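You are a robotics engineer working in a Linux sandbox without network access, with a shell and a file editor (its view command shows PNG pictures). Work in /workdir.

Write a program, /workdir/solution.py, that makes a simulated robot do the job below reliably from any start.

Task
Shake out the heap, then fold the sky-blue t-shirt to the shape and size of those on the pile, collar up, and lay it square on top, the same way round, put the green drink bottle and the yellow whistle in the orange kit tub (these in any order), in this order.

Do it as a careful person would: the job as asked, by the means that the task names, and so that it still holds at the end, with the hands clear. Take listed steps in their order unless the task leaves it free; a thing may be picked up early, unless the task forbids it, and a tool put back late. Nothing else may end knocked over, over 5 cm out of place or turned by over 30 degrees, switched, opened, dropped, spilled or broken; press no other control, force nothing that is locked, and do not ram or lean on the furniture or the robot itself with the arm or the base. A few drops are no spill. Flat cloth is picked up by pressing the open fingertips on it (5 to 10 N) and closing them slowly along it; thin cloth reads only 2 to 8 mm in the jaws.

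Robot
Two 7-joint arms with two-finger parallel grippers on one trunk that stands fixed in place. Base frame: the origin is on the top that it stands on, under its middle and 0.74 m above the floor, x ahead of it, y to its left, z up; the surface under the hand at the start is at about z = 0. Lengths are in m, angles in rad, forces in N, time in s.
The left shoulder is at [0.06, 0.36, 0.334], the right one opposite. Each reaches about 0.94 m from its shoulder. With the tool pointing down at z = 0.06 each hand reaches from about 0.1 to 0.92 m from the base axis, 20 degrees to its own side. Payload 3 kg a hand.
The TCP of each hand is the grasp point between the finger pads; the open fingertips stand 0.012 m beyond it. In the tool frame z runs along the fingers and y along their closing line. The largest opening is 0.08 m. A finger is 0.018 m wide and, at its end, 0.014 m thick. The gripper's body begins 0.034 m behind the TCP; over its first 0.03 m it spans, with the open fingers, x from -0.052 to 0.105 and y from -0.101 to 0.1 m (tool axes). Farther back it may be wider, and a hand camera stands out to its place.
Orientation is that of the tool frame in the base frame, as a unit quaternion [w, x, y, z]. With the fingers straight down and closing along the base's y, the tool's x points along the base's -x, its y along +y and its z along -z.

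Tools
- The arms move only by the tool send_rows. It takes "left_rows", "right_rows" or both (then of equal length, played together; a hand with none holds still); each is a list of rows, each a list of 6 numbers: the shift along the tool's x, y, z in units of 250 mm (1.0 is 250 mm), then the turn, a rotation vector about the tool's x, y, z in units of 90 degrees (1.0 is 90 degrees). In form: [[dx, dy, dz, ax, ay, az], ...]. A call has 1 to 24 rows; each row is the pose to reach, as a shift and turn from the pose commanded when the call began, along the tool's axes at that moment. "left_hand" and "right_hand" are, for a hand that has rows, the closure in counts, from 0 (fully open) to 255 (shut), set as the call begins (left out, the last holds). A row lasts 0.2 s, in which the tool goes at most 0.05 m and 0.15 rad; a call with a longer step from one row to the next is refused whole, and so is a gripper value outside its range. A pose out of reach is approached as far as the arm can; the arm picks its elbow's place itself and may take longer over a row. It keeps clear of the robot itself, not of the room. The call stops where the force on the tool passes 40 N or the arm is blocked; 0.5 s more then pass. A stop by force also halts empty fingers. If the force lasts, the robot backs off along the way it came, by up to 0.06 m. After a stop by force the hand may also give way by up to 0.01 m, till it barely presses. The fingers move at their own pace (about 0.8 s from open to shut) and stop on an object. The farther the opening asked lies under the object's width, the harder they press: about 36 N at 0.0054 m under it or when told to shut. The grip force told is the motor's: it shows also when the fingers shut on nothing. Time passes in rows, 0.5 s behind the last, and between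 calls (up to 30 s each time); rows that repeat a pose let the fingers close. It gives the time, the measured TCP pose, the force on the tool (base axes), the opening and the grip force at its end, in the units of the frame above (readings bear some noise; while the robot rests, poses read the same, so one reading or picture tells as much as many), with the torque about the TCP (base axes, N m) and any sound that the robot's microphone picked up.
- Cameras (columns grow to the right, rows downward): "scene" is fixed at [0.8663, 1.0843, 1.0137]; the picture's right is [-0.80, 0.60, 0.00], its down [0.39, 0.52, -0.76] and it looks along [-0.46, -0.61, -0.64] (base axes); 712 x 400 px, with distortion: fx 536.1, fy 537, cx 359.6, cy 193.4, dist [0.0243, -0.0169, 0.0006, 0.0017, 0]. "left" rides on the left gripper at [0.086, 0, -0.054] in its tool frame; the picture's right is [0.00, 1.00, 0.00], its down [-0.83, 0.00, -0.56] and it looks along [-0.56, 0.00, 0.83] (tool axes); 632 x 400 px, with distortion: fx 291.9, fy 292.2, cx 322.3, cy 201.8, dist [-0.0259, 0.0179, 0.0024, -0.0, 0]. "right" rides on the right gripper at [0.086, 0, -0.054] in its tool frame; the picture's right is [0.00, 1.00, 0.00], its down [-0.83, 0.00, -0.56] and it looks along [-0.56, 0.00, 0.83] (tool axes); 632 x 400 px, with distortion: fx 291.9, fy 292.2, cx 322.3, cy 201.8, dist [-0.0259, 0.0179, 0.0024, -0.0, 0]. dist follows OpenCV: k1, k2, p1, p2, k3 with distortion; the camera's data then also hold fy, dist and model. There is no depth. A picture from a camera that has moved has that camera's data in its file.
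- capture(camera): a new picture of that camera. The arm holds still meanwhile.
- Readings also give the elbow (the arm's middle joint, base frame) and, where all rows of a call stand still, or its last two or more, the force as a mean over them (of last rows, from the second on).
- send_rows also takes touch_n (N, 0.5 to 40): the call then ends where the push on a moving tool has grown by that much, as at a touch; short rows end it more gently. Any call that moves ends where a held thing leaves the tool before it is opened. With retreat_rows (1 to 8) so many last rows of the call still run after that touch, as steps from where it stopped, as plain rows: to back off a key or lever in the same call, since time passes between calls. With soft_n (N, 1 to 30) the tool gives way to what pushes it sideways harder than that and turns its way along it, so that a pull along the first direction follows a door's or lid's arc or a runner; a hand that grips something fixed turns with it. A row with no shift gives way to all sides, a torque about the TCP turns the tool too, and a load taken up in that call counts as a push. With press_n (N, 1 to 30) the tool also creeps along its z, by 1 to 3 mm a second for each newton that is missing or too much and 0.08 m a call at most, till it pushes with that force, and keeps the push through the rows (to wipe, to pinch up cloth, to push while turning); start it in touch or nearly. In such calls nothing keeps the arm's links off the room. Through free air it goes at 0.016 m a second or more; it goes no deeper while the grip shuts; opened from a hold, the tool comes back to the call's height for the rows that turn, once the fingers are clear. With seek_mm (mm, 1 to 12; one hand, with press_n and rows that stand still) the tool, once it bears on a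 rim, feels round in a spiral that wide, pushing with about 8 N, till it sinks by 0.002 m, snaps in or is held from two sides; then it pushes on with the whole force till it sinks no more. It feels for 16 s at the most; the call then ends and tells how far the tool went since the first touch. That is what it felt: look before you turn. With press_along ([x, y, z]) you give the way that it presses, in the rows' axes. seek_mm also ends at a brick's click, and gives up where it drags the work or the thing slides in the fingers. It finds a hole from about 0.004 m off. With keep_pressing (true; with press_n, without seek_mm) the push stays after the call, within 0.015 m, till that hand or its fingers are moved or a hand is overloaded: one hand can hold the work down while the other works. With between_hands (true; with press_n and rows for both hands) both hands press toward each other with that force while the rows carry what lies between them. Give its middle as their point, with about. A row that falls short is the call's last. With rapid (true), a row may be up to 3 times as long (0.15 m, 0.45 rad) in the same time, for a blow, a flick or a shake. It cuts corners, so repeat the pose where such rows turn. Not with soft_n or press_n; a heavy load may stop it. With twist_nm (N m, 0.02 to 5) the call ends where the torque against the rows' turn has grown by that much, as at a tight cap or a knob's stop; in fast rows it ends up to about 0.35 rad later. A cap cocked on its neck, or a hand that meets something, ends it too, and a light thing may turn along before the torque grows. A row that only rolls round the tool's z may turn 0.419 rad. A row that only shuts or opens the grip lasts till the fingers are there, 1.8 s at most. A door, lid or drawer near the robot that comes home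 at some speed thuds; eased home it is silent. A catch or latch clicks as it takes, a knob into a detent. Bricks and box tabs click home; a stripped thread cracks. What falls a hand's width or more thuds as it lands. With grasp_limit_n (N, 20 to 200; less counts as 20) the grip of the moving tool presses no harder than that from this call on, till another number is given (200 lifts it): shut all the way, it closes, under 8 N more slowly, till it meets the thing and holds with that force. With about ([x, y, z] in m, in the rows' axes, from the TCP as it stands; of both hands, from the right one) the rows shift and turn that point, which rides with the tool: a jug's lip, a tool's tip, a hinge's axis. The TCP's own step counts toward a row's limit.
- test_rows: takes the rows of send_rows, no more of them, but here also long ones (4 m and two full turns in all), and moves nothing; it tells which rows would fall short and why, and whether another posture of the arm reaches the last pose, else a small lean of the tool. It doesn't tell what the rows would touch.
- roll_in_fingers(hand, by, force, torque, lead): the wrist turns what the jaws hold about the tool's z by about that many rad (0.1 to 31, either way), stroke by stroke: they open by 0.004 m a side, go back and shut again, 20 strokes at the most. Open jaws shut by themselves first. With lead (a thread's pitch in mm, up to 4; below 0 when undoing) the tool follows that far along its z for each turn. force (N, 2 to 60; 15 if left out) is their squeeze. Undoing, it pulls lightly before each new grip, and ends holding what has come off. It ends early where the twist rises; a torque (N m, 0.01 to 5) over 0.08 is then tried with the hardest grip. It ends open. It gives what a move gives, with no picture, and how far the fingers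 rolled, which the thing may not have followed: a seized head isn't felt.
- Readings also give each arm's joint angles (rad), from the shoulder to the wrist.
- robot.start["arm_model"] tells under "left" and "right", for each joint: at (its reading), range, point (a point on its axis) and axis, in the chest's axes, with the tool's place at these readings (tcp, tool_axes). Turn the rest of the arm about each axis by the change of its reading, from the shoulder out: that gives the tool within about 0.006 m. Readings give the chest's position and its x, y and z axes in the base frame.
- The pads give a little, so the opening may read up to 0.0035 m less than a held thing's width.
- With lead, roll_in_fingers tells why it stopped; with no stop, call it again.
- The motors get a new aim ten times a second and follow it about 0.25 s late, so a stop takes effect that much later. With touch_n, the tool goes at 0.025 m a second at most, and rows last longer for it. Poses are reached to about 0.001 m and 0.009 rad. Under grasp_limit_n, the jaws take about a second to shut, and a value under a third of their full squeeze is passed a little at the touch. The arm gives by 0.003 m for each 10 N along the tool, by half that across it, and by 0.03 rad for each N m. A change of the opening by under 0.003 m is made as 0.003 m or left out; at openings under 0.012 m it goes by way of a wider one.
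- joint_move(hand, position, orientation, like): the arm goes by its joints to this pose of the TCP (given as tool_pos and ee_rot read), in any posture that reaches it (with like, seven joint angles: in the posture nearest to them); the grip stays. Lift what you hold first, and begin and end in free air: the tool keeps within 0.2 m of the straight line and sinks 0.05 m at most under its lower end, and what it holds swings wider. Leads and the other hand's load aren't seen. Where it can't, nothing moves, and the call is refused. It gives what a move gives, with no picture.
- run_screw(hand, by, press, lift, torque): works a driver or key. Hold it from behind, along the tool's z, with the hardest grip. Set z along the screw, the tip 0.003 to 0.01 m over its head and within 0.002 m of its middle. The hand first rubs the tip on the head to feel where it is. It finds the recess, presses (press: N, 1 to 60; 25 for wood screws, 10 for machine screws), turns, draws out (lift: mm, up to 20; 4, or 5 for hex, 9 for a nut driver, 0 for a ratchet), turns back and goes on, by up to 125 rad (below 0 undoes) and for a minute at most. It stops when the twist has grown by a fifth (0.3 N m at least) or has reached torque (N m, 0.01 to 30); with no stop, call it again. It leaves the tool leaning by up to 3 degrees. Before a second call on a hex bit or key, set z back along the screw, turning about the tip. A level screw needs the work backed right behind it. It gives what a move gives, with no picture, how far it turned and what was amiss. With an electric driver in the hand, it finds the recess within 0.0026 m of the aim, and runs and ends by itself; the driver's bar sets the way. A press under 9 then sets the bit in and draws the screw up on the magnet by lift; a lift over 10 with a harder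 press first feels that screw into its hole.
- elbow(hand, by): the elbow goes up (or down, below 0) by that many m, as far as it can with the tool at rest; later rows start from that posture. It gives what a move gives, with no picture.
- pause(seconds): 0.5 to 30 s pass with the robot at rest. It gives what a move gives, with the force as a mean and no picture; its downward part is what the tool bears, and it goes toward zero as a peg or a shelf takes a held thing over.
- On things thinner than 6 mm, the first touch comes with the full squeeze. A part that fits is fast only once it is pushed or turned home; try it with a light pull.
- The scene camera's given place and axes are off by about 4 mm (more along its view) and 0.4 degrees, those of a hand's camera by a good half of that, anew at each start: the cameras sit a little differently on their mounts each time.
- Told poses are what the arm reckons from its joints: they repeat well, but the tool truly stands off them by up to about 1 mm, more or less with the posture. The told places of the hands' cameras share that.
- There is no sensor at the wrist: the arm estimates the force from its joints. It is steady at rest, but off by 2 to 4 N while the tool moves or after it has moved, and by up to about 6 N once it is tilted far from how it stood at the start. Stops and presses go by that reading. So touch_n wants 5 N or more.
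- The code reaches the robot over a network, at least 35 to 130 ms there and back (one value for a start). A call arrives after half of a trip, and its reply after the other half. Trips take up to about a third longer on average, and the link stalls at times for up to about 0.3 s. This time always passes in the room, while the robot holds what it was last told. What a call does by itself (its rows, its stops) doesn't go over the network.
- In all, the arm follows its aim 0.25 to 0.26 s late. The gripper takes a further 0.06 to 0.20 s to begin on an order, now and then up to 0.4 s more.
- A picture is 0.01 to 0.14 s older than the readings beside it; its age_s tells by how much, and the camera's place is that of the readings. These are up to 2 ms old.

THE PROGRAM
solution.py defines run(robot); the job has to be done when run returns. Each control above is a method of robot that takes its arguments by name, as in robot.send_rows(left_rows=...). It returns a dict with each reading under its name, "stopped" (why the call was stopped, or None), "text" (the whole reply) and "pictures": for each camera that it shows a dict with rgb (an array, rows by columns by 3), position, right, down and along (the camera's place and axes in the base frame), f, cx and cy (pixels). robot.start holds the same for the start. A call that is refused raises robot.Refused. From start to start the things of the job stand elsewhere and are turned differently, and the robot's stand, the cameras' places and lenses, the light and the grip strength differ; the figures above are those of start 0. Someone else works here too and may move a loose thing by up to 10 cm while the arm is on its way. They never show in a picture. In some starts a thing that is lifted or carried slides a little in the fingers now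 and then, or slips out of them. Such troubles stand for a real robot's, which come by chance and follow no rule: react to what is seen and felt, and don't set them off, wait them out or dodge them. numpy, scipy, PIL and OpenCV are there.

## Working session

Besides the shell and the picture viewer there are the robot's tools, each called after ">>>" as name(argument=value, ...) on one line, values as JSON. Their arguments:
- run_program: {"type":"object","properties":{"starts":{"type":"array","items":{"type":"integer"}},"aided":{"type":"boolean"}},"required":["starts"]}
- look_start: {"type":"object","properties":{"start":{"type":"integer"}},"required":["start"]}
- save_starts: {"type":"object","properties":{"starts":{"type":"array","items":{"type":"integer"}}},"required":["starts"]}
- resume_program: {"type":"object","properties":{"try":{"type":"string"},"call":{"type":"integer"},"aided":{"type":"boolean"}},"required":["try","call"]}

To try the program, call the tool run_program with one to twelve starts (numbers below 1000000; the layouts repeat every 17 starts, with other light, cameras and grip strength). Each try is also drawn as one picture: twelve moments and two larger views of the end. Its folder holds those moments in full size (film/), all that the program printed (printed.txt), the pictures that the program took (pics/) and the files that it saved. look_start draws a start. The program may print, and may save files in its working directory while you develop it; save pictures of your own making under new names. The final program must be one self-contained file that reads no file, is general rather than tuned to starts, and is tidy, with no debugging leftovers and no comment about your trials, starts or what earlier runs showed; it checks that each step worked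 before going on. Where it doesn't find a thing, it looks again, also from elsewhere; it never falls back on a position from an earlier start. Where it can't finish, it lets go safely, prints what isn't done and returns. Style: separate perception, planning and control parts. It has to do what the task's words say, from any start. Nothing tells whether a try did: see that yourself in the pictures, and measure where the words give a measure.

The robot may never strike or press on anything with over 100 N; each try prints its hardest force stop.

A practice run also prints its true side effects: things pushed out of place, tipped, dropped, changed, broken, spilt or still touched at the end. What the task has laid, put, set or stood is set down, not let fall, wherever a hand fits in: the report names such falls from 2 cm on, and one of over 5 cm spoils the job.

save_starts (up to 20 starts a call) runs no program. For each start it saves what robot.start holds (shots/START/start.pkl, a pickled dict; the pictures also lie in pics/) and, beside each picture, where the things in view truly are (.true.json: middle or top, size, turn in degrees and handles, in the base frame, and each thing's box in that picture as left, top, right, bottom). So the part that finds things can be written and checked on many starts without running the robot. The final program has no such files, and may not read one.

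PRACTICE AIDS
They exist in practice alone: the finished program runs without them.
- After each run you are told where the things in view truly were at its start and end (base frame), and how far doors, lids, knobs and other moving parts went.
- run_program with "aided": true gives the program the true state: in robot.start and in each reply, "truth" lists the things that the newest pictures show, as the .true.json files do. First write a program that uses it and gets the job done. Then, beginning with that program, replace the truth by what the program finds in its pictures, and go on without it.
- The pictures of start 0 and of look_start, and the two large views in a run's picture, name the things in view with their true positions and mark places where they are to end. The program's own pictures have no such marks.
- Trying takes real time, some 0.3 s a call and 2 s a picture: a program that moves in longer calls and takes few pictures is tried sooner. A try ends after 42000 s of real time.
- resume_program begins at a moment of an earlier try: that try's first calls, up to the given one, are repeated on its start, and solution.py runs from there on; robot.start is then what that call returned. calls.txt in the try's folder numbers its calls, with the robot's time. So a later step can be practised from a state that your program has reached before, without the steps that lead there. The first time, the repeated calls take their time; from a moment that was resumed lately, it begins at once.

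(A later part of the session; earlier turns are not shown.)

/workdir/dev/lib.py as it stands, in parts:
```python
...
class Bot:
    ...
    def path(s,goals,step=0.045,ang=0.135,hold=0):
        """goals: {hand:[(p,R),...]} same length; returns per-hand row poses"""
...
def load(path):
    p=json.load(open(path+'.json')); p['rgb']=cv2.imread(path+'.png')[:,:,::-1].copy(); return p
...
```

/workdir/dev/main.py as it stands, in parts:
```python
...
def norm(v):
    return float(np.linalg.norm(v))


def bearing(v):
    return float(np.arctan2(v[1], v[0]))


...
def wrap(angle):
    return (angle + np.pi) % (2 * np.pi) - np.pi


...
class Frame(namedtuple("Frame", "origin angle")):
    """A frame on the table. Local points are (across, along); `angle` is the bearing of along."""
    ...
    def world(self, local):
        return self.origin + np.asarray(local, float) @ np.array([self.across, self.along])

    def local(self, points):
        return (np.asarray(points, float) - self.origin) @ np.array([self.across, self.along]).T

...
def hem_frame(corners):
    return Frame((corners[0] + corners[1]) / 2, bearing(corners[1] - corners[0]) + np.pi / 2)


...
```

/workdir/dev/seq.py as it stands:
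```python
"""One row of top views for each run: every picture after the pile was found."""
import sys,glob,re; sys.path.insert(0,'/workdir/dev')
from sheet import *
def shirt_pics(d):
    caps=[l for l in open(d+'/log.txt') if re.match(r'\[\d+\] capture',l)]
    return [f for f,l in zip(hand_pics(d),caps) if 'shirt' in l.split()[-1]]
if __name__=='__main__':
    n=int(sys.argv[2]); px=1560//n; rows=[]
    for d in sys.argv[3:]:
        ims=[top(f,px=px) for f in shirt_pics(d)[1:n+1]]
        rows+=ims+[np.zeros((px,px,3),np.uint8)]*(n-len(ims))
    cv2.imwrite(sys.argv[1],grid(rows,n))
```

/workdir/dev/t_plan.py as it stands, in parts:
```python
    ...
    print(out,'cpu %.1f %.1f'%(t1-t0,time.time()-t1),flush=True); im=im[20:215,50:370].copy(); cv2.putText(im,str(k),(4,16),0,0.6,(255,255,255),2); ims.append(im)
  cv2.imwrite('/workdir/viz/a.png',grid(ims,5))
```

```bash
cd /workdir/dev; cat src/6_job.py; cat ../runs/017_start1/solution.py; cat spy.py
```

```text
# =============================================================================
# The job
# =============================================================================

Kit = namedtuple("Kit", "name materials least_area find widths opening z_in_tub")
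BOTTLE = Kit("bottle", ("green", "white"), 2e-4, find_bottle, (0.03, 0.062), FULL_GAP, TUB_RIM)
WHISTLE = Kit("whistle", ("yellow",), 1.5e-4, find_whistle, (0.008, 0.052), 0.046, 0.025)


class Eyes:
    """Looks for the things, from other places too if need be."""

    ASIDE = ((0, 0), (-0.04, 0.05), (0.04, -0.05))

    def __init__(self, arms):
        self.arms, self.table = arms, None

    def survey(self, shift=(0, 0)):
        cameras = {"left": (0.33, 0.36, 0.62), "right": (0.33, -0.30, 0.62)}
        self.arms.travel({hand: eye_waypoint(hand, np.add(cameras[hand], at(shift, 0))) for hand in HANDS}, FULL_GAP)
        self.table = TableMap([self.arms.picture(hand) for hand in HANDS])

    def _search(self, name, material, least_area, inspect, near=None):
        """Find a thing on the map, then inspect it from close by."""
        for attempt, shift in enumerate(self.ASIDE * 2):
            if attempt:
                self.survey(shift)
            spot = self.table.spot(material, least_area) if near is None or attempt else near
            found = None if spot is None else inspect(spot + shift)
            if found is not None:
                return found
        raise Trouble(f"the {name} cannot be found")

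    def pile(self, near=None):
        return self._search("pile", "white", 0.008, lambda spot: find_pile(self.arms.look(spot, 0.45), spot), near)

    def tub(self):
        return self._search("tub", "orange", 0.004, lambda spot: find_tub(self.arms.look(spot, 0.45), spot))

    def item(self, kit, near=None):
        return self._search(kit.name, kit.materials[0], kit.least_area,
                            lambda spot: kit.find(self.arms.look(spot, 0.42), spot), near)

    def shirt(self, near=None, height=0.66, z=0.003):
        def inspect(spot):
            shirt = find_shirt(self.arms.look(spot, height), spot, z)
            if shirt is not None and not shirt.whole:
                shirt = find_shirt(self.arms.look(shirt.centre, height + 0.06), shirt.centre, z)
            return shirt if shirt is not None and shirt.whole else None

        return self._search("shirt", "shirt", 0.008, inspect, near)


class PileWork:
    """Pushes the pile's board within reach of both hands, and back to where it stood."""

    def __init__(self, arms, eyes):
        self.arms, self.eyes = arms, eyes
        self.box, self.steps = eyes.pile(), []

    def working_frame(self):
        return self.box.frame.shifted(*plan_pile_shift(self.eyes.table, self.box.frame))

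    def bring(self):
        for _ in range(5):
            self.box = self.eyes.pile(self.box.frame.origin)
            shift = plan_pile_shift(self.eyes.table, self.box.frame)
            if not shift.any():
                return self.box
            self._push(shift * ([0, 1] if shift[1] else [1, 0]), self.steps.append)
        raise Trouble("the pile does not come within reach of both hands")

    def put_back(self):
        for _ in range(len(self.steps) + 2):
            if self.steps:
                self._push(-self.steps[-1], lambda step: self.steps.pop())
        if self.steps:
            raise Trouble("the pile's board cannot be pushed back")

    def _push(self, step, note):
        if self.arms.push(*plan_push(self.box.frame, step)):
            self.box = Box(self.box.frame.shifted(*step), self.box.size)
            note(step)


class ShirtWork:
    """Shakes out, folds and stacks the shirt."""

    def __init__(self, arms, eyes, pile):
        self.arms, self.eyes, self.pile = arms, eyes, pile
        self.table = eyes.table
        self.way_round = pile.working_frame()
        self.site = plan_folding_site(self.table, self.way_round)
        self.shakes = 0

    def do(self):
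        for _ in range(3):
            try:
                return self.stack(self.fold(*self.spread()))
            except Spoilt as spoilt:
                print("Spreading the shirt out again:", spoilt)
                self.eyes.survey()
        raise Trouble("the shirt does not come out neatly")

    # --- Spreading ---

    def spread(self):
        """Get the shirt to lie flat, back up, on the folding site."""
        near = None
        for _ in range(12):
            shirt = self.eyes.shirt(near, 0.66 if self.shakes else 0.45)
            corners, near = find_hem(shirt) if self.shakes else None, None
            if corners is not None:
                front_up = shows_print(shirt, hem_frame(corners))
                if not front_up:
                    frame = fit_flat_shirt(shirt, hem_frame(corners))
                    if frame is not None and np.abs(frame.world(SHIRT_BODY) - self.site.world(SHIRT_BODY)).max() < 0.035:
                        return frame, shirt
                    near = self._lay_by_hem(corners)
                if near is None:
                    near = self._lay_by_side(shirt, corners, front_up)
            if near is None:
                near = self._shake_out(shirt)
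        raise Trouble("the shirt does not come to lie flat")

    def _shake_out(self, shirt):
        """Shake the shirt out by two of its corners; returns where it then lies."""
        for corners in neighbouring_corners(shirt) * (self.shakes % 2) + [farthest_corners(shirt)]:
            points = shared(*(corner + 0.03 * inward for corner, inward in corners))
            if grasp_margin(self.table, points, ANY_TURN) > 0:
                break
        else:
            return self._drag(corners)
        site = plan_first_site(self.table, self.way_round)
        apart = min(pair_line(points)[2], 0.4), WIDEST_SPAN
        stages = plan_lay(self.table, points, ANY_TURN, SLEEVE_LAY, hands_across(site), site, apart, 0.03)
        if not self._pinch_both(stages[0], HEAP_GAP):
            return shirt.centre
        self._hang_and_lay(*stages[1:])
        self.arms.let_go(HANDS)
        self.shakes += 1
        return site.world([0, 0.16])

    def _drag(self, corners):
        hand, way = plan_heap_drag(self.table, corners)
        held = self.arms.pinch({hand: way[0]}, HEAP_GAP) and self.arms.move({hand: way[1:]})
        self.arms.let_go([hand])
        return way[-4 if held else 0][:2]

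    def _lay_by_hem(self, corners):
        """Lay the shirt on the folding site by its hem; returns where it then lies, or None if out of reach."""
        hem, hands = hem_frame(corners), hands_across(self.site)
        sides = dict(zip(hands, (-1, 1)))
        points = {hand: corner + CORNER_INSET * hem.along - sides[hand] * pinch_depth() * hem.across
                  for hand, corner in zip(hands, corners)}
        if grasp_margin(self.table, points, ABREAST) < -0.02:
            return None
        apart = max(pair_line(points)[2], 2 * HEM_HOLD - 0.012)
        stages = plan_lay(self.table, points, ABREAST, HEM_LAY, hands, self.site, (apart, apart), TIP + COMB_HEIGHT + LAYER)
        if not self._pinch_both(stages[0], PINCH_GAP, {hand: -side * hem.across for hand, side in sides.items()}):
            return hem.world([0, 0.2])
        self._hang_and_lay(*stages[1:])
        self.arms.comb_off({hand: side * self.site.across for hand, side in sides.items()})
        return self.site.world([0, 0.2])

    def _lay_by_side(self, shirt, corners, front_up):
        """Turn the shirt over or round by one side; returns where it then lies, or None if out of reach."""
        hem = hem_frame(corners)
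        plan = plan_side_lay(self.table, self.way_round, hem, front_up)
        if plan is None:
            return None
        side, hands, lay, site = plan
        corner, armpit = corners[(side + 1) // 2], hem.world(SIDE_LAYS[side].holds[1])
        points = dict(zip(hands, (corner + CORNER_INSET * hem.along - side * pinch_depth() * hem.across,
                                  shirt.nearest_inside(armpit, 0.015))))
        apart = pair_line(points)[2]
        stages = plan_lay(self.table, points, FACING + (np.pi,), lay, hands, site, (apart, apart), TIP + COMB_HEIGHT + LAYER)
        if not self._pinch_both(stages[0], PINCH_GAP, dict.fromkeys(hands, -side * hem.across)):
            return hem.world([0, 0.2])
        self._hang_and_lay(*stages[1:])
        self.arms.comb_off(dict.fromkeys(hands, site.world(lay.travel) - site.origin))
        return site.world([0, 0.18])

    def _pinch_both(self, ways, *how):
        """Both hands take cloth where their ways begin, or neither does."""
        if self.arms.pinch({hand: way[0] for hand, way in ways.items()}, *how):
            return True
        self.arms.let_go(HANDS)
        return False

    def _hang_and_lay(self, lift, stretch, lay):
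        """Lift the held shirt, draw it taut, shake it and lay it; what has slipped is trailed down too."""
        arms = self.arms
        lifted = arms.move(lift, FAST) and arms.holds(HANDS)
        if lifted and norm(stretch["left"][0] - lift["left"][-1]) > 0.005:
            arms.move(stretch, 0.025, touch_n=6)
            lay = narrowed(lay, norm(arms.place["left"][:2] - arms.place["right"][:2]) - 0.018)
        else:
            lay = narrowed(lay, norm(lift["left"][-1][:2] - lift["right"][-1][:2]))
        if not (lifted and arms.move(lay, [FAST] * 5 + [LAY_SPEED, STEADY])):
            if not arms.move({hand: way[-2:] for hand, way in lay.items()}):
                arms.set_down(HANDS)

    # --- Folding ---

    def fold(self, frame, shirt):
        """Fold both sides in and the collar end over the hem; returns the folded shirt's box."""
        width = self.pile.box.size[0]
        for side in (1, -1):
            crease = width / 2 - SIDE_BEND
            ways = plan_side_fold(self.table, frame, side, side_points(self.table, shirt, frame, side), crease)
            self._turn_over(ways, PINCH_GAP, -side * frame.across, LIGHT_GIVE)
            self.arms.comb_off(dict.fromkeys(HANDS, -side * frame.across))
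            shirt = self.eyes.shirt(frame.world([0, 0.2]), z=0.005)
            frame = fit_folded_side(shirt, frame, side * (crease + 0.002))
            if frame is None or np.percentile(side * frame.local(shirt.points)[:, 0], 99.8) > crease + 0.025:
                raise Spoilt("a side is not folded in")
        strip = bounding_box(shirt, frame.angle)
        crease = strip.size[1] / 2 - CROSS_CREASE
        self._turn_over(plan_cross_fold(strip.frame, end_points(shirt, strip), crease), THICK_GAP, -strip.frame.along, FIRM_GIVE)
        self.arms.let_go(HANDS)
        return strip.frame.shifted(0, crease - CROSS_CREASE / 2)

    def _turn_over(self, ways, gap, direction, give):
        if not any(self._pinch_both(ways, gap, dict.fromkeys(ways, direction), give) for _ in range(2)):
            raise Spoilt("an edge does not come into the fingers")
        if not self.arms.move({hand: way[1:] for hand, way in ways.items()}, FOLD_SPEED):
            self.arms.set_down(ways)
            raise Spoilt("an edge has slipped out of the fingers")

    # --- Stacking ---

    def stack(self, frame):
        """Hang the folded shirt by the corners of its fold and trail it down on the pile."""
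        pile = self.pile.bring()
        shirt = self.eyes.shirt(frame.origin, 0.42, 0.008)
        package = bounding_box(shirt, frame.angle)
        if np.abs(package.size - [pile.size[0], CROSS_CREASE - 0.01]).max() > SIZE_TOLERANCE + 0.01:
            raise Spoilt("the folded shirt is not of the pile's size")
        ways = plan_carry(self.table, package.frame, np.array(end_points(shirt, package)), pile)
        inward = None if CARRY_INSIDE else dict.fromkeys(HANDS, -package.frame.along)
        if not self._pinch_both(ways, CARRY_GAP, inward, FIRM_GIVE):
            raise Spoilt("the fold does not come into the fingers")
        if not self.arms.move({hand: way[1:] for hand, way in ways.items()}, [0.15] + [STEADY] * 4 + [0.15, CARRY_SPEED, 0.08]):
            self.arms.set_down(HANDS)
        elif CARRY_COMB:
            self.arms.comb_off(dict.fromkeys(HANDS, pile.frame.along), CARRY_COMB)
        else:
            self.arms.let_go(HANDS)
        return bounding_box(self.eyes.shirt(pile.frame.origin, 0.45, PILE_TOP + 0.005), pile.frame.angle)


class KitWork:
    """Clears the bottle out of the way, and packs the tub."""

    def __init__(self, arms, eyes):
        self.arms, self.eyes = arms, eyes

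    def park_bottle(self):
        """Set the bottle aside, so that neither the hands nor the shirt can knock it over."""
        table, tub = self.eyes.table, self.eyes.tub()
        spots = [(table.spot(material, area), distance) for material, area, distance in
                 (("yellow", 1.5e-4, 0.18), ("white", 0.008, 0.6), ("shirt", 0.008, 0.4))]
        keep_off = [(tub.origin, 0.16)] + [(spot, distance) for spot, distance in spots if spot is not None]
        for _ in range(4):
            bottle = self.eyes.item(BOTTLE)
            place = plan_parking(table, bottle.frame.origin, tub.origin, keep_off)
            done = norm(bottle.frame.origin - place) < 0.05 or self._transfer(BOTTLE, bottle, tub, any_way_round(place), 0.0)
            self.eyes.survey()
            if done:
                return
        raise Trouble("the bottle cannot be moved out of the way")

    def pack(self):
        self._put_in_tub(BOTTLE, self._put_in_tub(WHISTLE, None))

    def _put_in_tub(self, kit, whistle):
        """Returns where in the tub the thing is."""
        for _ in range(5):
            self.eyes.survey()
            tub = self.eyes.tub()
            item = self.eyes.item(kit)
            if np.all(np.abs(tub.local(item.frame.origin)) < TUB_SIZE / 2 - 0.005):
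                return item.frame.origin
            done = self._transfer(kit, item, tub, tub_places(tub, item, whistle), TUB_FLOOR)
            if done is None:
                self._transfer(kit, item, tub, any_way_round(self.eyes.table.middle), 0.0)
            spot = spot_in_tub(self.arms.look(tub.origin, 0.45), tub, kit.z_in_tub, kit.materials) if done else None
            if spot is not None:
                return spot
        raise Trouble(f"the {kit.name} does not get into the tub")

    def _transfer(self, kit, item, tub, places, floor):
        """Take a thing to one of the places. True if it was held all the way, None if no hand can do it."""
        arms = self.arms
        transfer = self._feasible(plan_transfers(self.eyes.table, tub, item, kit.opening, places))
        if transfer is None:
            return None
        hand, (grasp, release) = transfer
        arms.travel({hand: grasp + [0, 0, 0.09, 0, 0]}, kit.opening)
        if not shows_at(arms.picture(hand), grasp[:2], item.z, kit.materials):
            return False
        arms.move({hand: [np.r_[grasp[:2], max(grasp[2] + 0.03, TUB_RIM + TIP + 0.006), grasp[3:]]]})
        if arms.feel_down(hand, *((item.z,) if kit is BOTTLE else (TIP - 0.002, 0.012))):
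            arms.move({hand: [arms.shifted(hand, rise=0.003)]})
        arms.squeeze([hand], 0.0)
        width, grasp = arms.gap(hand), arms.place[hand]
        release[2] = floor + grasp[2]
        placed = self._holds(hand, kit) and self._carry(hand, release)
        if not placed and self._holds(hand, kit):
            self._carry(hand, grasp)
        arms.squeeze([hand], width + 0.009 if self._holds(hand, kit) else kit.opening, rows=4)
        arms.move({hand: [arms.shifted(hand, rise=0.07)]})
        return placed

    def _holds(self, hand, kit):
        return kit.widths[0] < self.arms.gap(hand) < kit.widths[1]

    def _carry(self, hand, goal):
        """Carry the held thing just over the tub's rim, and feel its way down. True if it got there."""
        arms = self.arms
        over = goal + [0, 0, TUB_RIM, 0, 0]
        if not arms.move({hand: arms.route(hand, over, over[2] + 0.012)}):
            return False
        arms.feel_down(hand, goal[2] - 0.018)
        return arms.place[hand][2] < goal[2] + 0.024 and arms.gap(hand) > 0.005

    def _feasible(self, transfers):
        """The first of the transfers that the robot says it can make, trying the best few of each hand."""
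        self.arms.travel({})
        tried = dict.fromkeys(HANDS, 0)
        up = [0, 0, 0.09, 0, 0]
        for hand, way in transfers:
            tried[hand] += 1
            if tried[hand] <= 8 and self.arms.can_follow(hand, [way[0] + up, way[0], way[0] + up, way[1] + up, way[1]]):
                return hand, way
        return None


def run(robot):
    arms = Arms(robot)
    eyes = Eyes(arms)
    kit = KitWork(arms, eyes)
    left_to_do = ["the shirt is not folded on the pile", "the bottle and the whistle are not both in the tub"]
    try:
        eyes.survey()
        kit.park_bottle()
        pile = PileWork(arms, eyes)
        ShirtWork(arms, eyes, pile).do()
        pile.put_back()
        left_to_do.pop(0)
        kit.pack()
        left_to_do.pop(0)
    except (Trouble, robot.Refused) as trouble:
        print(f"Not done, since {trouble}: " + "; ".join(left_to_do))
        arms.set_down(HANDS)
    arms.travel({}, FULL_GAP, insist=False)
import sys; sys.path.insert(0,'/workdir/dev')
from spy import *
import main as M
V={0:{},15:dict(CARRY_COMB=0),4:dict(CARRY_INSIDE=.012,CARRY_COMB=0),9:{},10:dict(CARRY_COMB=0),12:dict(CARRY_INSIDE=.005),
   1:{},2:dict(CARRY_COMB=0),3:dict(CARRY_INSIDE=.005,CARRY_COMB=0,CARRY_GAP=.03),5:dict(CARRY_GAP=.03,CARRY_COMB=.015),6:dict(CARRY_SPEED=.23,CARRY_BEFORE=.05),7:dict(CARRY_SPEED=.1,CARRY_GAP=.05)}
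@logged
def run(robot):
    LIMIT[0]=5700
    for k,v in V[start_no()].items(): setattr(M,k,v)
    M.SIZE_TOLERANCE=0.07
    arms=M.Arms(robot); eyes=M.Eyes(arms); kit=M.KitWork(arms,eyes)
    for n in ('item','pile'): tell(eyes,n)
    for n in ('plan_folding_site','plan_first_site','plan_pile_shift','find_hem','fit_flat_shirt','fit_folded_side','shows_print','side_points','bounding_box','farthest_corners'): tell(M,n)
    tell(M,'plan_side_lay',lambda r:(r[0],r[1],r[3])); tell(arms,'pinch'); tell(arms,'push')
    eyes.survey(); kit.park_bottle()
    P=M.PileWork(arms,eyes); W=M.ShirtWork(arms,eyes,P)
    try:
        p=W.stack(W.fold(*W.spread()))
        print('CARRIED',P.box.frame.local(p.frame.origin),np.degrees(M.wrap(p.frame.angle-P.box.frame.angle)),p.size)
        P.put_back()
        if P.box: eyes.shirt(P.box.frame.origin,0.45,M.PILE_TOP+0.005)
    except (M.Trouble,M.Spoilt) as e: print('TROUBLE',e); arms.set_down(M.HANDS)
    kit.pack()
    arms.travel({}, 0.08)
"""Practice harness: logs every call, with the true state when there is one."""
import sys,time,os,re,traceback,inspect,pickle
import numpy as np
np.set_printoptions(precision=3,suppress=True,linewidth=200)
def start_no(): return int(re.search(r'start(\d+)',os.getcwd()).group(1))
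LIMIT=[None]
class Spy:
    def __init__(s,robot,limit=None):
        s.r=robot; s.start=robot.start; s.Refused=robot.Refused; s.n=0; s.t0=time.time(); s.truth={}; s.shown=None; s.limit=limit; s.hist=[]; s.calls=[('start',{},{k:v for k,v in robot.start.items() if k not in ('pictures','truth')})]
        s.see(robot.start)
    def see(s,r):
        for t in r.get('truth') or []: s.truth[t['name']]=t
    def __getattr__(s,name):
        f=getattr(s.r,name)
        def call(**kw):
            who='/'.join(fr.function for fr in inspect.stack(0)[1:6][::-1] if fr.function not in ('move','go','<lambda>','<listcomp>','inspect','_search','run','_over'))
            if LIMIT[0] and time.time()-s.t0>LIMIT[0]: raise TimeoutError('practice time limit')
            r=f(**kw); s.n+=1; s.see(r); s.calls.append((name,kw,{k:v for k,v in r.items() if k not in ('pictures','truth')})); pickle.dump(s.calls,open('calls.pkl','wb'))
            if name=='capture': print(f'[{s.n}] capture {kw["camera"]} {who}')
            elif 'left_tool_pos' in r:
                hs=[h for h in ('left','right') if h+'_rows' in kw or kw.get('hand')==h]
                print(f"[{s.n}] {who} t={r['t']} real={time.time()-s.t0:.0f} "+' '.join(f"{h[0].upper()}={np.array(r[h+'_tool_pos'])} F={np.round(r[h+'_force']).astype(int)} g={r[h+'_finger_gap']} q={' '.join('%.1f'%v for v in r[h+'_joint angles'][:3])}" for h in hs)+(f" STOP={r['stopped']}" if r['stopped'] else '')+(' '+name if name!='send_rows' else ''))
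                extra=[x for x in r['text'].split('\n') if x and not x.startswith(('left_','right_','chest','t:','left joints','right joints','taken'))]
                if extra and not r['stopped']: print('     ',[e[:200] for e in extra])
            else: print(f'[{s.n}] {name}',r['text'][:200])
            sh=s.truth.get('sky-blue t-shirt')
            if sh:
                line='h0 %s h1 %s s2 %s s3 %s n %s open %s top %s'%(*sh['own_corners'],sh.get('neck'),sh['lies_open'],sh['top_z'])
                if line!=s.shown and name!='capture': print('        ',line); s.shown=line
            if name=='capture': s.hist.append((s.n,dict(s.truth))); pickle.dump(s.hist,open('truth.pkl','wb'))
            return r
        return call
def logged(f):
    def run(robot):
        out=sys.stdout; sys.stdout=open('log.txt','w',buffering=1)
        try: f(Spy(robot)); msg='ok'
        except Exception: traceback.print_exc(file=sys.stdout); msg=traceback.format_exc()[-200:]
        sys.stdout=out; print(msg)
    return run
def tell(obj,name,fmt=lambda r:r):
    f=getattr(obj,name)
    def g(*a,**k):
        r=f(*a,**k); print('  >>',name,None if r is None else fmt(r)); return r
    setattr(obj,name,g)
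```

```bash
cd /workdir/dev; cat t_flat.py; cat folds.py; cat ed.py; ls -la flat.pkl; nproc; free -g | head -2
```

```text
import sys; sys.path.insert(0,'/workdir/dev')
from folds import *
from main import *
import os
if os.path.exists('/workdir/dev/flat.pkl') and len(sys.argv)<2: D=pickle.load(open('/workdir/dev/flat.pkl','rb'))
else:
  D=[]
  for d in sorted(sum((glob.glob(f'/workdir/runs/{r}_start*') for r in sys.argv[1:]),[])):
    try: C=caps(d)
    except Exception as e: continue
    for c in C:
        if 'find_hem [' in c[3] and 'shirt' in c[1]:
            b,t=blob(c,0.003)
            if b is None: continue
            h=find_hem(b)
            if h is None or shows_print(b,hem_frame(h)): continue
            b.top=None if False else b.top
            for a in ('red','blue','light','seen','xy'): delattr(b.top,a)
            D.append((c[0].name[14:].replace('/pics',''),b,t,h,'fit_flat_shirt F' in c[3]))
  pickle.dump(D,open('/workdir/dev/flat.pkl','wb'))
NECK=np.array([[0.115,0.414],[0.055,0.435],[0.04,0.427],[0.02,0.421]])
line=np.vstack([NECK,NECK[::-1]*[-1,1]]); run=np.r_[0,np.cumsum(np.linalg.norm(np.diff(line,axis=0),axis=1))]
model=np.column_stack([np.interp(np.linspace(0,run[-1],50),run,line[:,k]) for k in (0,1)])-[0,0.435]
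P=[]
for name,b,t,h,ok in D:
    hem=hem_frame(h); tree=cKDTree(b.outline)
    f=lambda q: tree.query(Frame(q[:2],q[2]).world(model))[0]
    fits=[least_squares(f,np.r_[hem.world([u,0.43]),hem.angle],loss='soft_l1',f_scale=0.004,x_scale=[1,1,5],diff_step=1e-3,max_nfev=25) for u in (-.04,-.02,0,.02,.04)]
    best=min(fits,key=lambda f:f.cost); N=Frame(best.x[:2],best.x[2]); ax=Frame(hem.origin,bearing(N.origin-hem.origin))
    cov=[b.covers(ax.world(along_polygon(rectangle(w,0.015,0.37),0.01))).mean() for w in (0.125,0.14)]
    print(name,int(ok),'open %.2f hem %.3f misfit %.4f len %.3f skew %.2f %.2f'%(t['lies_open'],norm(h[0]-h[1]),np.mean(f(best.x)),norm(N.origin-hem.origin),wrap(ax.angle-hem.angle),wrap(N.angle-ax.angle)),'cov',np.round(cov,2),'err',N.local(t['neck'][:2]))
    if ok and np.mean(f(best.x))<0.003: P.append(N.local(b.outline))
P=np.vstack(P); P=P[P[:,1]>-0.08]
print([(round(u,3),round(float(np.median(P[np.abs(np.abs(P[:,0])-u)<0.003,1])),4)) for u in np.arange(0,0.15,0.01)])
"""Collar and edges through the folds, in the frame of the flat shirt."""
import sys,pickle,re,glob; sys.path.insert(0,'/workdir/dev')
from seq import *
import main as M
np.set_printoptions(precision=3,suppress=True,linewidth=200)
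def caps(d):
    """(view, caller, truth, log text that follows) for every picture."""
    parts=re.split(r'(?m)^\[(\d+)\] capture (\w+) (\S+)\n',open(d+'/log.txt').read())[1:]; T=dict(pickle.load(open(d+'/truth.pkl','rb'))); cast={}; out=[]
    for k,f in enumerate(hand_pics(d)[:len(parts)//4]):
        n,h,who,text=parts[4*k:4*k+4]; v=M.View(load(f),cast.get(h)); cast[h]=v.cast; v.name=f; out.append((v,who,T[int(n)],text.split('\n[')[0]))
    return out
def frames(text,name):
    return [M.Frame(np.array([float(a),float(b)]),float(c)) for a,b,c in re.findall(name+r' Frame\(origin=array\(\[ *(\S+?) *, *(\S+?) *\]\), angle=np.float64\((\S+?)\)',text)]
def blob(c,z=0.004):
    t=c[2]['sky-blue t-shirt']; return M.find_shirt(c[0],np.array(t['centre'][:2]),z),t
if __name__=='__main__':
  for d in sorted(glob.glob(f'/workdir/runs/{sys.argv[1]}_start*')):
    C=caps(d); I=[c for c in C if frames(c[3],'fit_flat_shirt') or frames(c[3],'fit_folded_side')][-3:]
    if len(I)<3: continue
    F=frames(I[0][3],'fit_flat_shirt')[0]
    print(d[-7:],'angle %.0f'%np.degrees(F.angle),'shift by 1st',F.local(frames(I[1][3],'fit_folded_side')[0].world([[0,0],[0,.4]]))[:,0])
    for c in I:
        b,t=blob(c)
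        print('   neck',F.local(t['neck'][:2]),*[np.array([F.local(M.edge_point(b,F,0,s,v))[0] for v in (.02,.12,.22,.3,.37,.40)]) for s in (1,-1)])
def sub(p,pairs):
    s=open(p).read()
    for a,b in pairs:
        assert s.count(a)==1,(p,a,s.count(a))
        s=s.replace(a,b)
    open(p,'w').write(s)
def cut(p,a,b,new):
    s=open(p).read(); assert s.count(a)==1,(a,s.count(a)); i=s.index(a); j=s.index(b,i) if b else len(s)
    open(p,'w').write(s[:i]+new+s[j:])
H,E,MAP,K,P,C,J=['/workdir/dev/src/'+n for n in ('0_head.py','1_perception.py','2_map.py','3_kit.py','4_planning.py','5_control.py','6_job.py')]
-rw-r--r-- 1 agent agent 118427542 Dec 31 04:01 flat.pkl
2
               total        used        free      shared  buff/cache   available
Mem:               3           0           3           0           0           3
```

```bash
cd /workdir/dev; cat > t_neck.py <<'EOF'
import sys; sys.path.insert(0,'/workdir/dev')
import pickle; from main import *
np.set_printoptions(precision=3,suppress=True,linewidth=200)
D=pickle.load(open('/workdir/dev/flat.pkl','rb')); print(len(D))
tiles=[]
for name,b,t,h,ok in D[:48]:
    hem=hem_frame(h); im=np.full((250,280,3),255,np.uint8)
    px=lambda p:np.int32(np.round(np.atleast_2d(hem.local(p))*[500,-500]+[140,235]))
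    cv2.fillPoly(im,[px(b.outline)],(230,180,120))
    cv2.polylines(im,[px(hem.world(SHIRT_OUTLINE))],True,(0,0,0),1)
    cv2.circle(im,tuple(px(np.array(t['neck'][:2]))[0]),2,(0,0,255),-1)
    cv2.putText(im,name[:14]+' %d %.2f'%(ok,t['lies_open']),(2,246),0,0.4,(0,0,0))
    tiles.append(im)
while len(tiles)%6: tiles.append(tiles[0]*0)
cv2.imwrite('/workdir/viz/a.png',np.vstack([np.hstack(tiles[k:k+6]) for k in range(0,len(tiles),6)]))
EOF
python3 t_neck.py
```

```text
98
```

View /workdir/viz/a.png

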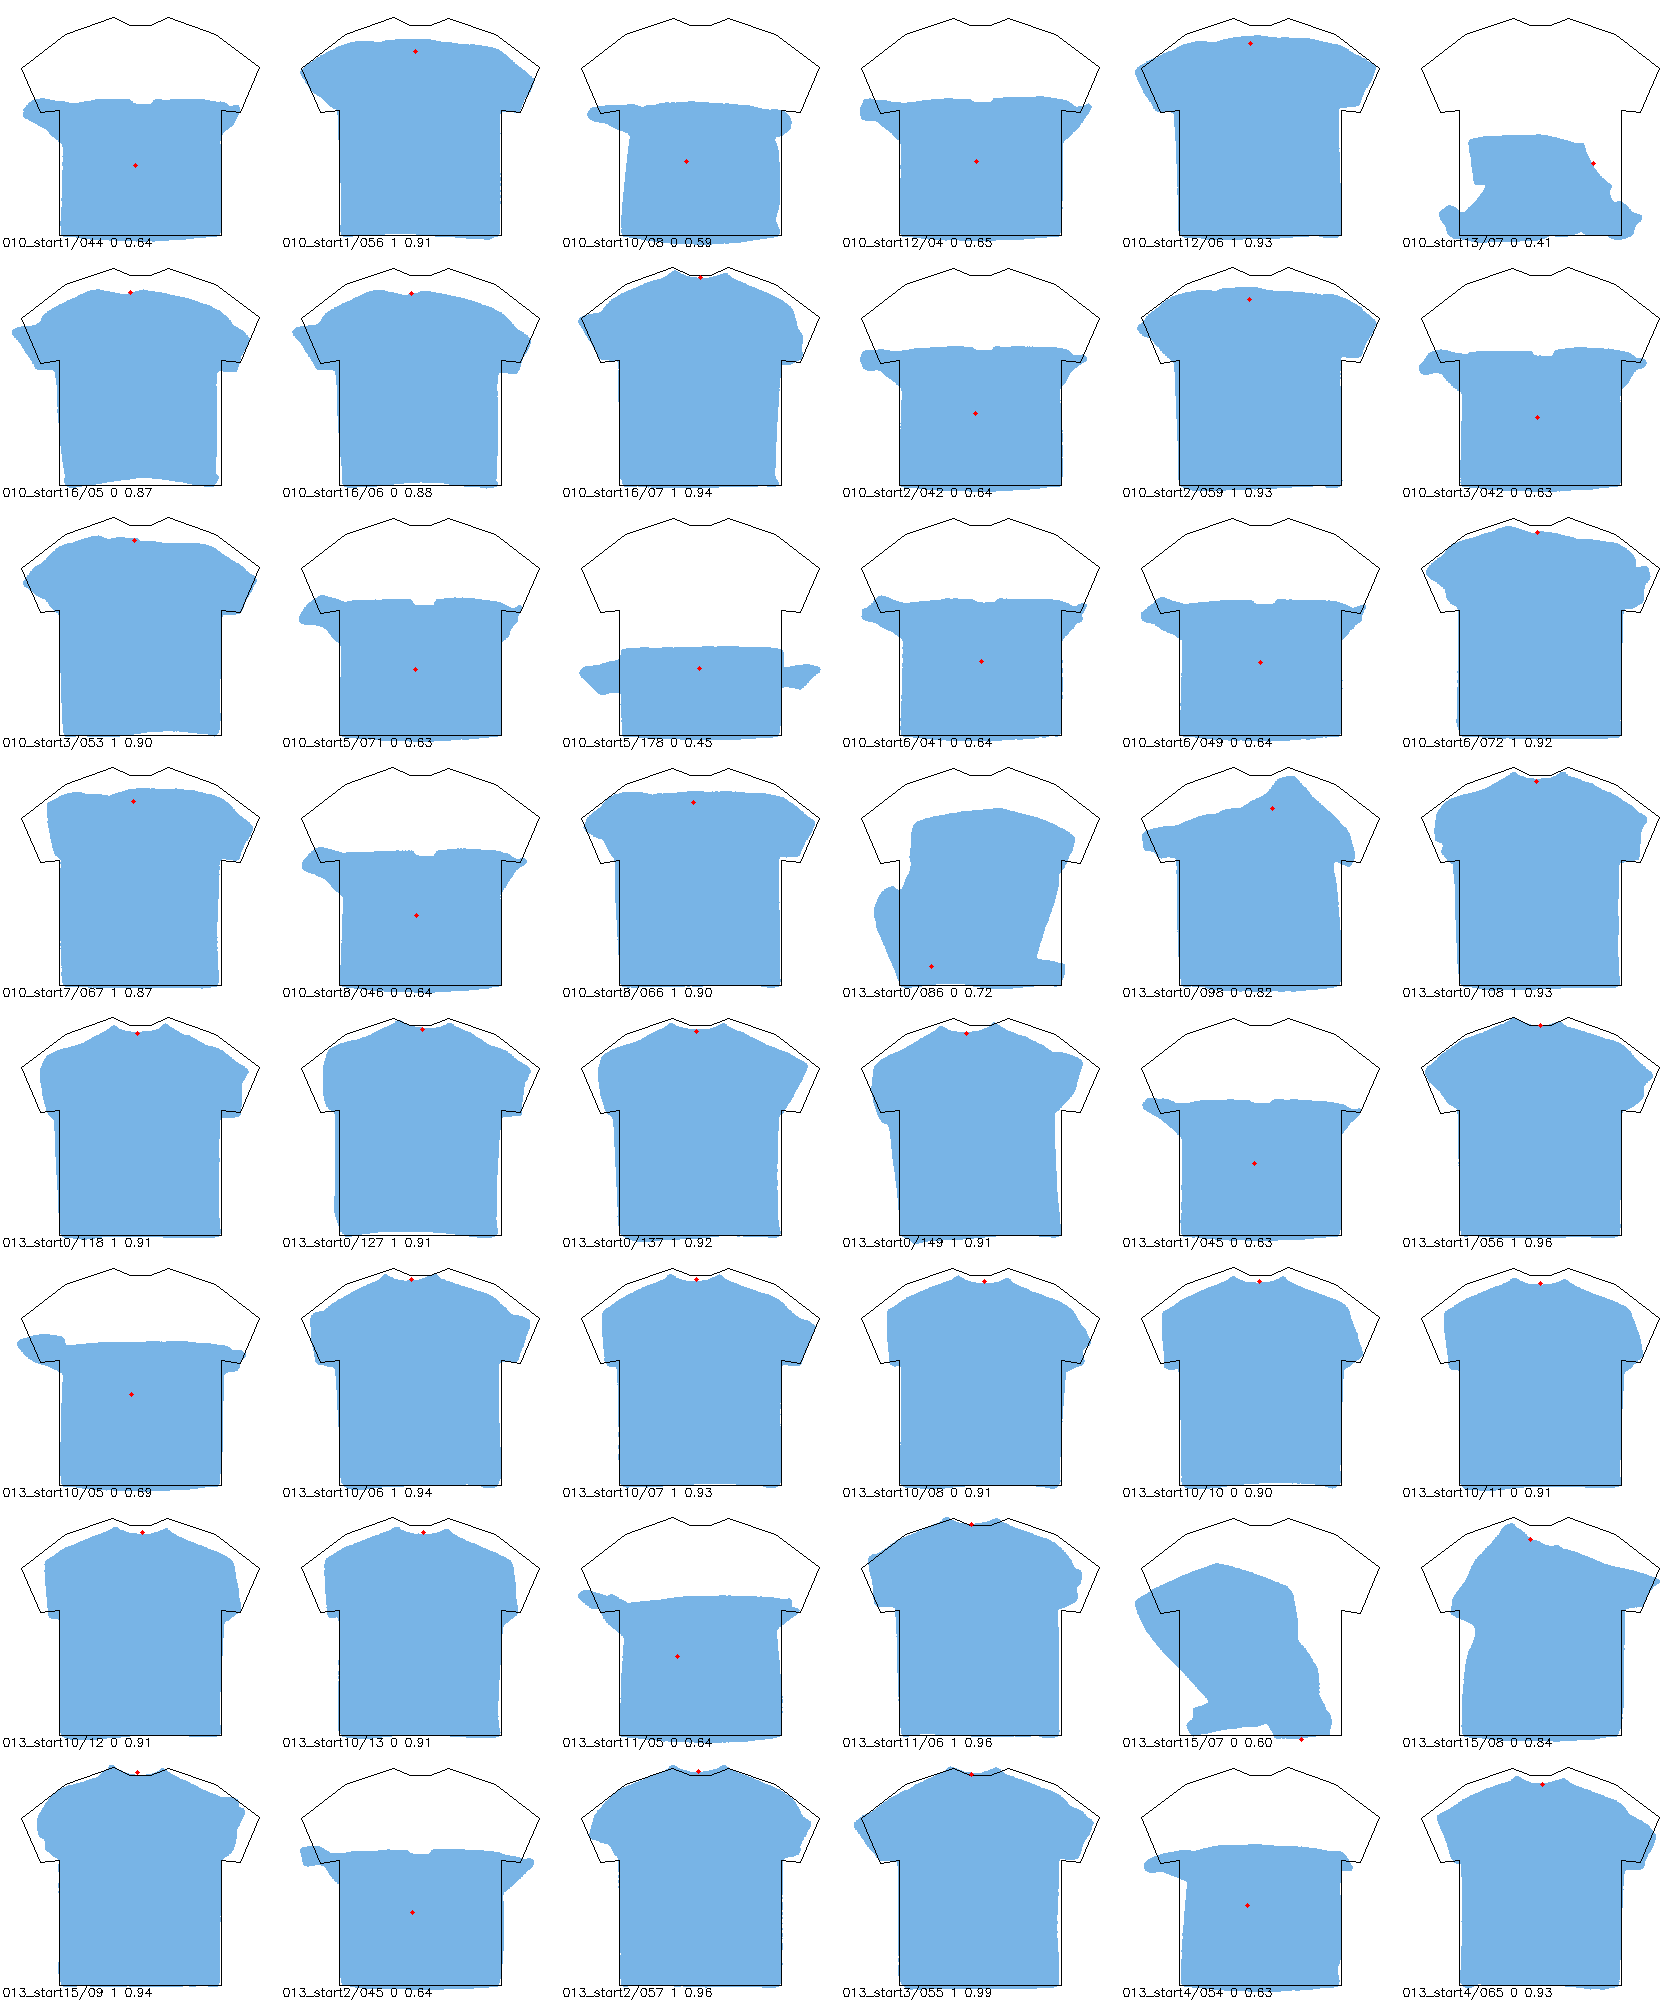

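```bash
cd /workdir/dev; cat > t_neck2.py <<'EOF'
import sys; sys.path.insert(0,'/workdir/dev')
import pickle; from main import *
np.set_printoptions(precision=3,suppress=True,linewidth=200)
D=pickle.load(open('/workdir/dev/flat.pkl','rb'))
def notches(b):
    hull=np.sort(cv2.convexHull(np.float32(b.outline),returnPoints=False).ravel()); n=len(b.outline); out=[]
    for i,j in zip(hull,np.roll(hull,-1)):
        chord=Frame((b.outline[i]+b.outline[j])/2,bearing(b.outline[j]-b.outline[i])-np.pi/2)
        depth=-chord.local(b.outline[np.arange(i,i+(j-i)%n+1)%n])[:,1].min()
        out.append((chord,norm(b.outline[i]-b.outline[j]),depth))
    return out
for name,b,t,h,ok in D:
    hem=hem_frame(h)
    if hem.local(b.outline)[:,1].max()<0.405: continue
    N=[c for c in notches(b) if c[1]>0.06]
    N,w,d=min(N,key=lambda c:norm(c[0].origin-hem.world([0,0.43])))
    ax=Frame(hem.origin,bearing(N.origin-hem.origin))
    loc=ax.local(b.outline); side=[np.abs(loc[(np.abs(loc[:,1]-v)<0.01)&(s*loc[:,0]>0),0]).max() for s in(-1,1) for v in (0.03,0.2,0.33)]
    print(name[:15],int(ok),'op %.2f hem %.3f w %.3f d %.3f len %.3f skew %.2f %.2f'%(t['lies_open'],norm(h[0]-h[1]),w,d,norm(N.origin-hem.origin),wrap(ax.angle-hem.angle),wrap(N.angle-ax.angle)),'err',N.local(t['neck'][:2]),np.round(np.array(side)*1000).astype(int))
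EOF
python3 t_neck2.py
```

```text
010_start16/073 1 op 0.94 hem 0.308 w 0.101 d 0.013 len 0.427 skew 0.00 -0.05 err [ 0.001 -0.011] [162 163 243 150 158 193]
010_start6/072_ 1 op 0.92 hem 0.320 w 0.090 d 0.007 len 0.411 skew 0.03 -0.18 err [ 0.009 -0.004] [166 158 218 161 171 227]
013_start0/098_ 0 op 0.82 hem 0.312 w 0.276 d 0.026 len 0.374 skew 0.24 0.13 err [ 0.103 -0.049] [152 123 160 174 246 206]
013_start0/108_ 1 op 0.93 hem 0.313 w 0.098 d 0.014 len 0.426 skew 0.01 -0.00 err [-0.004 -0.018] [165 170 208 157 157 215]
013_start0/118_ 1 op 0.91 hem 0.314 w 0.102 d 0.015 len 0.421 skew 0.00 0.04 err [-0.006 -0.017] [163 171 200 158 158 216]
013_start0/127_ 1 op 0.91 hem 0.303 w 0.103 d 0.013 len 0.428 skew -0.02 -0.03 err [-0.004 -0.016] [171 174 202 152 154 213]
013_start0/137_ 1 op 0.92 hem 0.315 w 0.103 d 0.012 len 0.424 skew 0.01 -0.02 err [-0.003 -0.015] [164 170 200 156 158 218]
013_start0/149_ 1 op 0.91 hem 0.317 w 0.107 d 0.016 len 0.423 skew 0.06 0.01 err [-0.004 -0.018] [160 167 197 160 161 225]
013_start1/056_ 1 op 0.96 hem 0.312 w 0.090 d 0.012 len 0.431 skew 0.02 -0.10 err [ 0.008 -0.009] [162 161 224 159 165 228]
013_start10/067 1 op 0.94 hem 0.307 w 0.097 d 0.013 len 0.423 skew 0.05 -0.03 err [ 0.003 -0.01 ] [158 157 203 163 166 232]
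013_start10/079 1 op 0.93 hem 0.312 w 0.099 d 0.013 len 0.421 skew 0.02 -0.03 err [ 0.002 -0.01 ] [162 160 188 162 165 227]
013_start10/089 0 op 0.91 hem 0.311 w 0.099 d 0.012 len 0.417 skew -0.01 -0.04 err [ 0.003 -0.009] [161 160 190 158 166 199]
013_start10/100 0 op 0.90 hem 0.309 w 0.099 d 0.013 len 0.417 skew 0.01 -0.02 err [ 0.003 -0.01 ] [157 159 193 160 168 189]
013_start10/110 0 op 0.91 hem 0.316 w 0.101 d 0.013 len 0.414 skew 0.00 -0.02 err [ 0.003 -0.01 ] [160 161 192 159 167 191]
013_start10/120 0 op 0.91 hem 0.313 w 0.101 d 0.013 len 0.415 skew -0.00 -0.03 err [ 0.003 -0.01 ] [161 161 192 159 165 190]
013_start10/130 0 op 0.91 hem 0.315 w 0.099 d 0.013 len 0.415 skew -0.01 -0.04 err [ 0.003 -0.009] [165 164 194 156 162 185]
013_start11/066 1 op 0.96 hem 0.311 w 0.099 d 0.013 len 0.436 skew 0.04 -0.07 err [-0.    -0.013] [161 159 208 158 164 212]
013_start15/084 0 op 0.84 hem 0.307 w 0.079 d 0.003 len 0.400 skew 0.25 0.61 err [ 0.056 -0.056] [150 101  89 181 269 182]
013_start15/095 1 op 0.94 hem 0.310 w 0.102 d 0.016 len 0.437 skew 0.01 -0.08 err [ 0.001 -0.011] [163 160 202 159 165 212]
013_start2/057_ 1 op 0.96 hem 0.315 w 0.103 d 0.014 len 0.440 skew 0.01 -0.01 err [-0.001 -0.012] [160 162 215 163 165 223]
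013_start3/055_ 1 op 0.99 hem 0.308 w 0.092 d 0.011 len 0.436 skew 0.03 -0.05 err [-0.005 -0.013] [163 158 243 157 162 234]
013_start4/065_ 0 op 0.93 hem 0.310 w 0.095 d 0.013 len 0.416 skew 0.00 -0.05 err [ 0.005 -0.013] [160 157 206 159 166 215]
013_start4/079_ 0 op 0.90 hem 0.316 w 0.096 d 0.012 len 0.404 skew -0.02 -0.05 err [ 0.005 -0.013] [161 160 205 160 166 179]
013_start5/056_ 1 op 0.95 hem 0.323 w 0.095 d 0.011 len 0.417 skew 0.02 -0.04 err [-0.001 -0.009] [162 159 240 160 166 215]
013_start6/072_ 1 op 0.99 hem 0.313 w 0.103 d 0.013 len 0.437 skew 0.00 -0.01 err [-0.006 -0.01 ] [161 163 223 161 162 241]
013_start7/055_ 1 op 0.96 hem 0.316 w 0.103 d 0.012 len 0.436 skew -0.02 0.00 err [-0.001 -0.013] [162 164 210 163 163 211]
013_start9/076_ 1 op 0.91 hem 0.298 w 0.098 d 0.013 len 0.428 skew 0.01 -0.05 err [ 0.005 -0.011] [155 155 186 155 164 204]
017_start0/088_ 0 op 0.79 hem 0.294 w 0.102 d 0.012 len 0.398 skew 0.02 -0.28 err [-0.005 -0.015] [168 179 157 149 142 132]
017_start0/100_ 0 op 0.83 hem 0.286 w 0.101 d 0.012 len 0.417 skew 0.17 -0.08 err [-0.007 -0.018] [149 154 166 147 152 197]
017_start0/112_ 0 op 0.84 hem 0.290 w 0.103 d 0.013 len 0.419 skew 0.13 -0.03 err [-0.005 -0.016] [147 148 167 154 156 213]
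017_start0/122_ 0 op 0.84 hem 0.281 w 0.102 d 0.014 len 0.424 skew 0.12 -0.07 err [-0.007 -0.018] [149 147 167 151 155 211]
017_start0/132_ 0 op 0.85 hem 0.283 w 0.103 d 0.013 len 0.426 skew 0.11 -0.05 err [-0.004 -0.018] [148 146 168 149 152 215]
017_start0/141_ 0 op 0.87 hem 0.284 w 0.103 d 0.013 len 0.426 skew 0.12 -0.02 err [-0.005 -0.016] [151 151 163 151 156 208]
017_start0/153_ 0 op 0.86 hem 0.291 w 0.099 d 0.013 len 0.424 skew 0.11 -0.05 err [-0.007 -0.016] [151 142 167 149 155 200]
017_start0/162_ 0 op 0.86 hem 0.295 w 0.101 d 0.016 len 0.422 skew 0.10 -0.03 err [-0.003 -0.018] [150 148 168 154 158 204]
017_start0/172_ 0 op 0.86 hem 0.294 w 0.099 d 0.013 len 0.423 skew 0.09 -0.04 err [-0.007 -0.017] [155 143 165 152 156 198]
017_start1/070_ 1 op 0.93 hem 0.308 w 0.098 d 0.012 len 0.432 skew 0.01 -0.00 err [-0.001 -0.011] [162 160 193 157 159 182]
017_start10/101 1 op 0.91 hem 0.295 w 0.098 d 0.014 len 0.432 skew 0.03 -0.05 err [-0.003 -0.01 ] [152 156 170 154 163 219]
017_start12/059 0 op 0.83 hem 0.306 w 0.076 d 0.006 len 0.392 skew -0.00 -0.49 err [-0.017 -0.01 ] [157 156 215 157 164 114]
017_start12/070 1 op 0.92 hem 0.316 w 0.100 d 0.012 len 0.434 skew 0.03 -0.04 err [ 0.002 -0.011] [161 157 188 158 163 215]
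017_start15/085 1 op 0.93 hem 0.316 w 0.104 d 0.011 len 0.434 skew -0.00 0.00 err [-0.001 -0.006] [159 161 188 163 163 190]
017_start2/074_ 1 op 0.95 hem 0.320 w 0.101 d 0.012 len 0.440 skew 0.02 -0.02 err [-0.001 -0.014] [161 159 190 163 164 234]
017_start3/086_ 1 op 0.95 hem 0.316 w 0.102 d 0.012 len 0.435 skew 0.02 -0.01 err [-0.006 -0.014] [160 157 179 160 163 235]
017_start4/080_ 1 op 0.94 hem 0.314 w 0.099 d 0.009 len 0.427 skew 0.02 -0.08 err [-0.005 -0.001] [161 155 183 158 159 220]
017_start6/068_ 1 op 0.90 hem 0.317 w 0.098 d 0.009 len 0.434 skew 0.01 -0.03 err [ 0.004 -0.011] [159 155 184 161 160 199]
017_start7/069_ 1 op 0.93 hem 0.317 w 0.101 d 0.013 len 0.437 skew -0.01 -0.01 err [ 0.002 -0.011] [160 164 194 160 159 185]
017_start9/116_ 0 op 0.89 hem 0.306 w 0.098 d 0.011 len 0.433 skew 0.02 -0.05 err [-0.004 -0.011] [154 147 198 159 159 168]
017_start9/128_ 0 op 0.88 hem 0.295 w 0.100 d 0.012 len 0.436 skew 0.03 -0.05 err [-0.005 -0.011] [149 146 188 153 158 173]
017_start9/138_ 0 op 0.88 hem 0.302 w 0.100 d 0.011 len 0.435 skew 0.00 -0.02 err [-0.005 -0.011] [150 145 179 161 162 175]
017_start9/148_ 0 op 0.89 hem 0.292 w 0.102 d 0.011 len 0.438 skew 0.01 -0.04 err [-0.003 -0.011] [150 148 180 158 161 177]
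017_start9/159_ 0 op 0.88 hem 0.293 w 0.100 d 0.012 len 0.435 skew 0.01 -0.04 err [-0.005 -0.011] [147 145 186 159 162 182]
017_start9/168_ 0 op 0.88 hem 0.284 w 0.100 d 0.012 len 0.431 skew 0.03 -0.06 err [-0.003 -0.011] [150 146 186 154 162 174]
017_start9/178_ 0 op 0.86 hem 0.272 w 0.097 d 0.013 len 0.433 skew 0.04 -0.09 err [-0.004 -0.012] [144 151 188 151 155 170]
017_start9/187_ 0 op 0.88 hem 0.291 w 0.101 d 0.014 len 0.427 skew 0.00 -0.06 err [-0.004 -0.013] [151 149 184 162 162 170]
```

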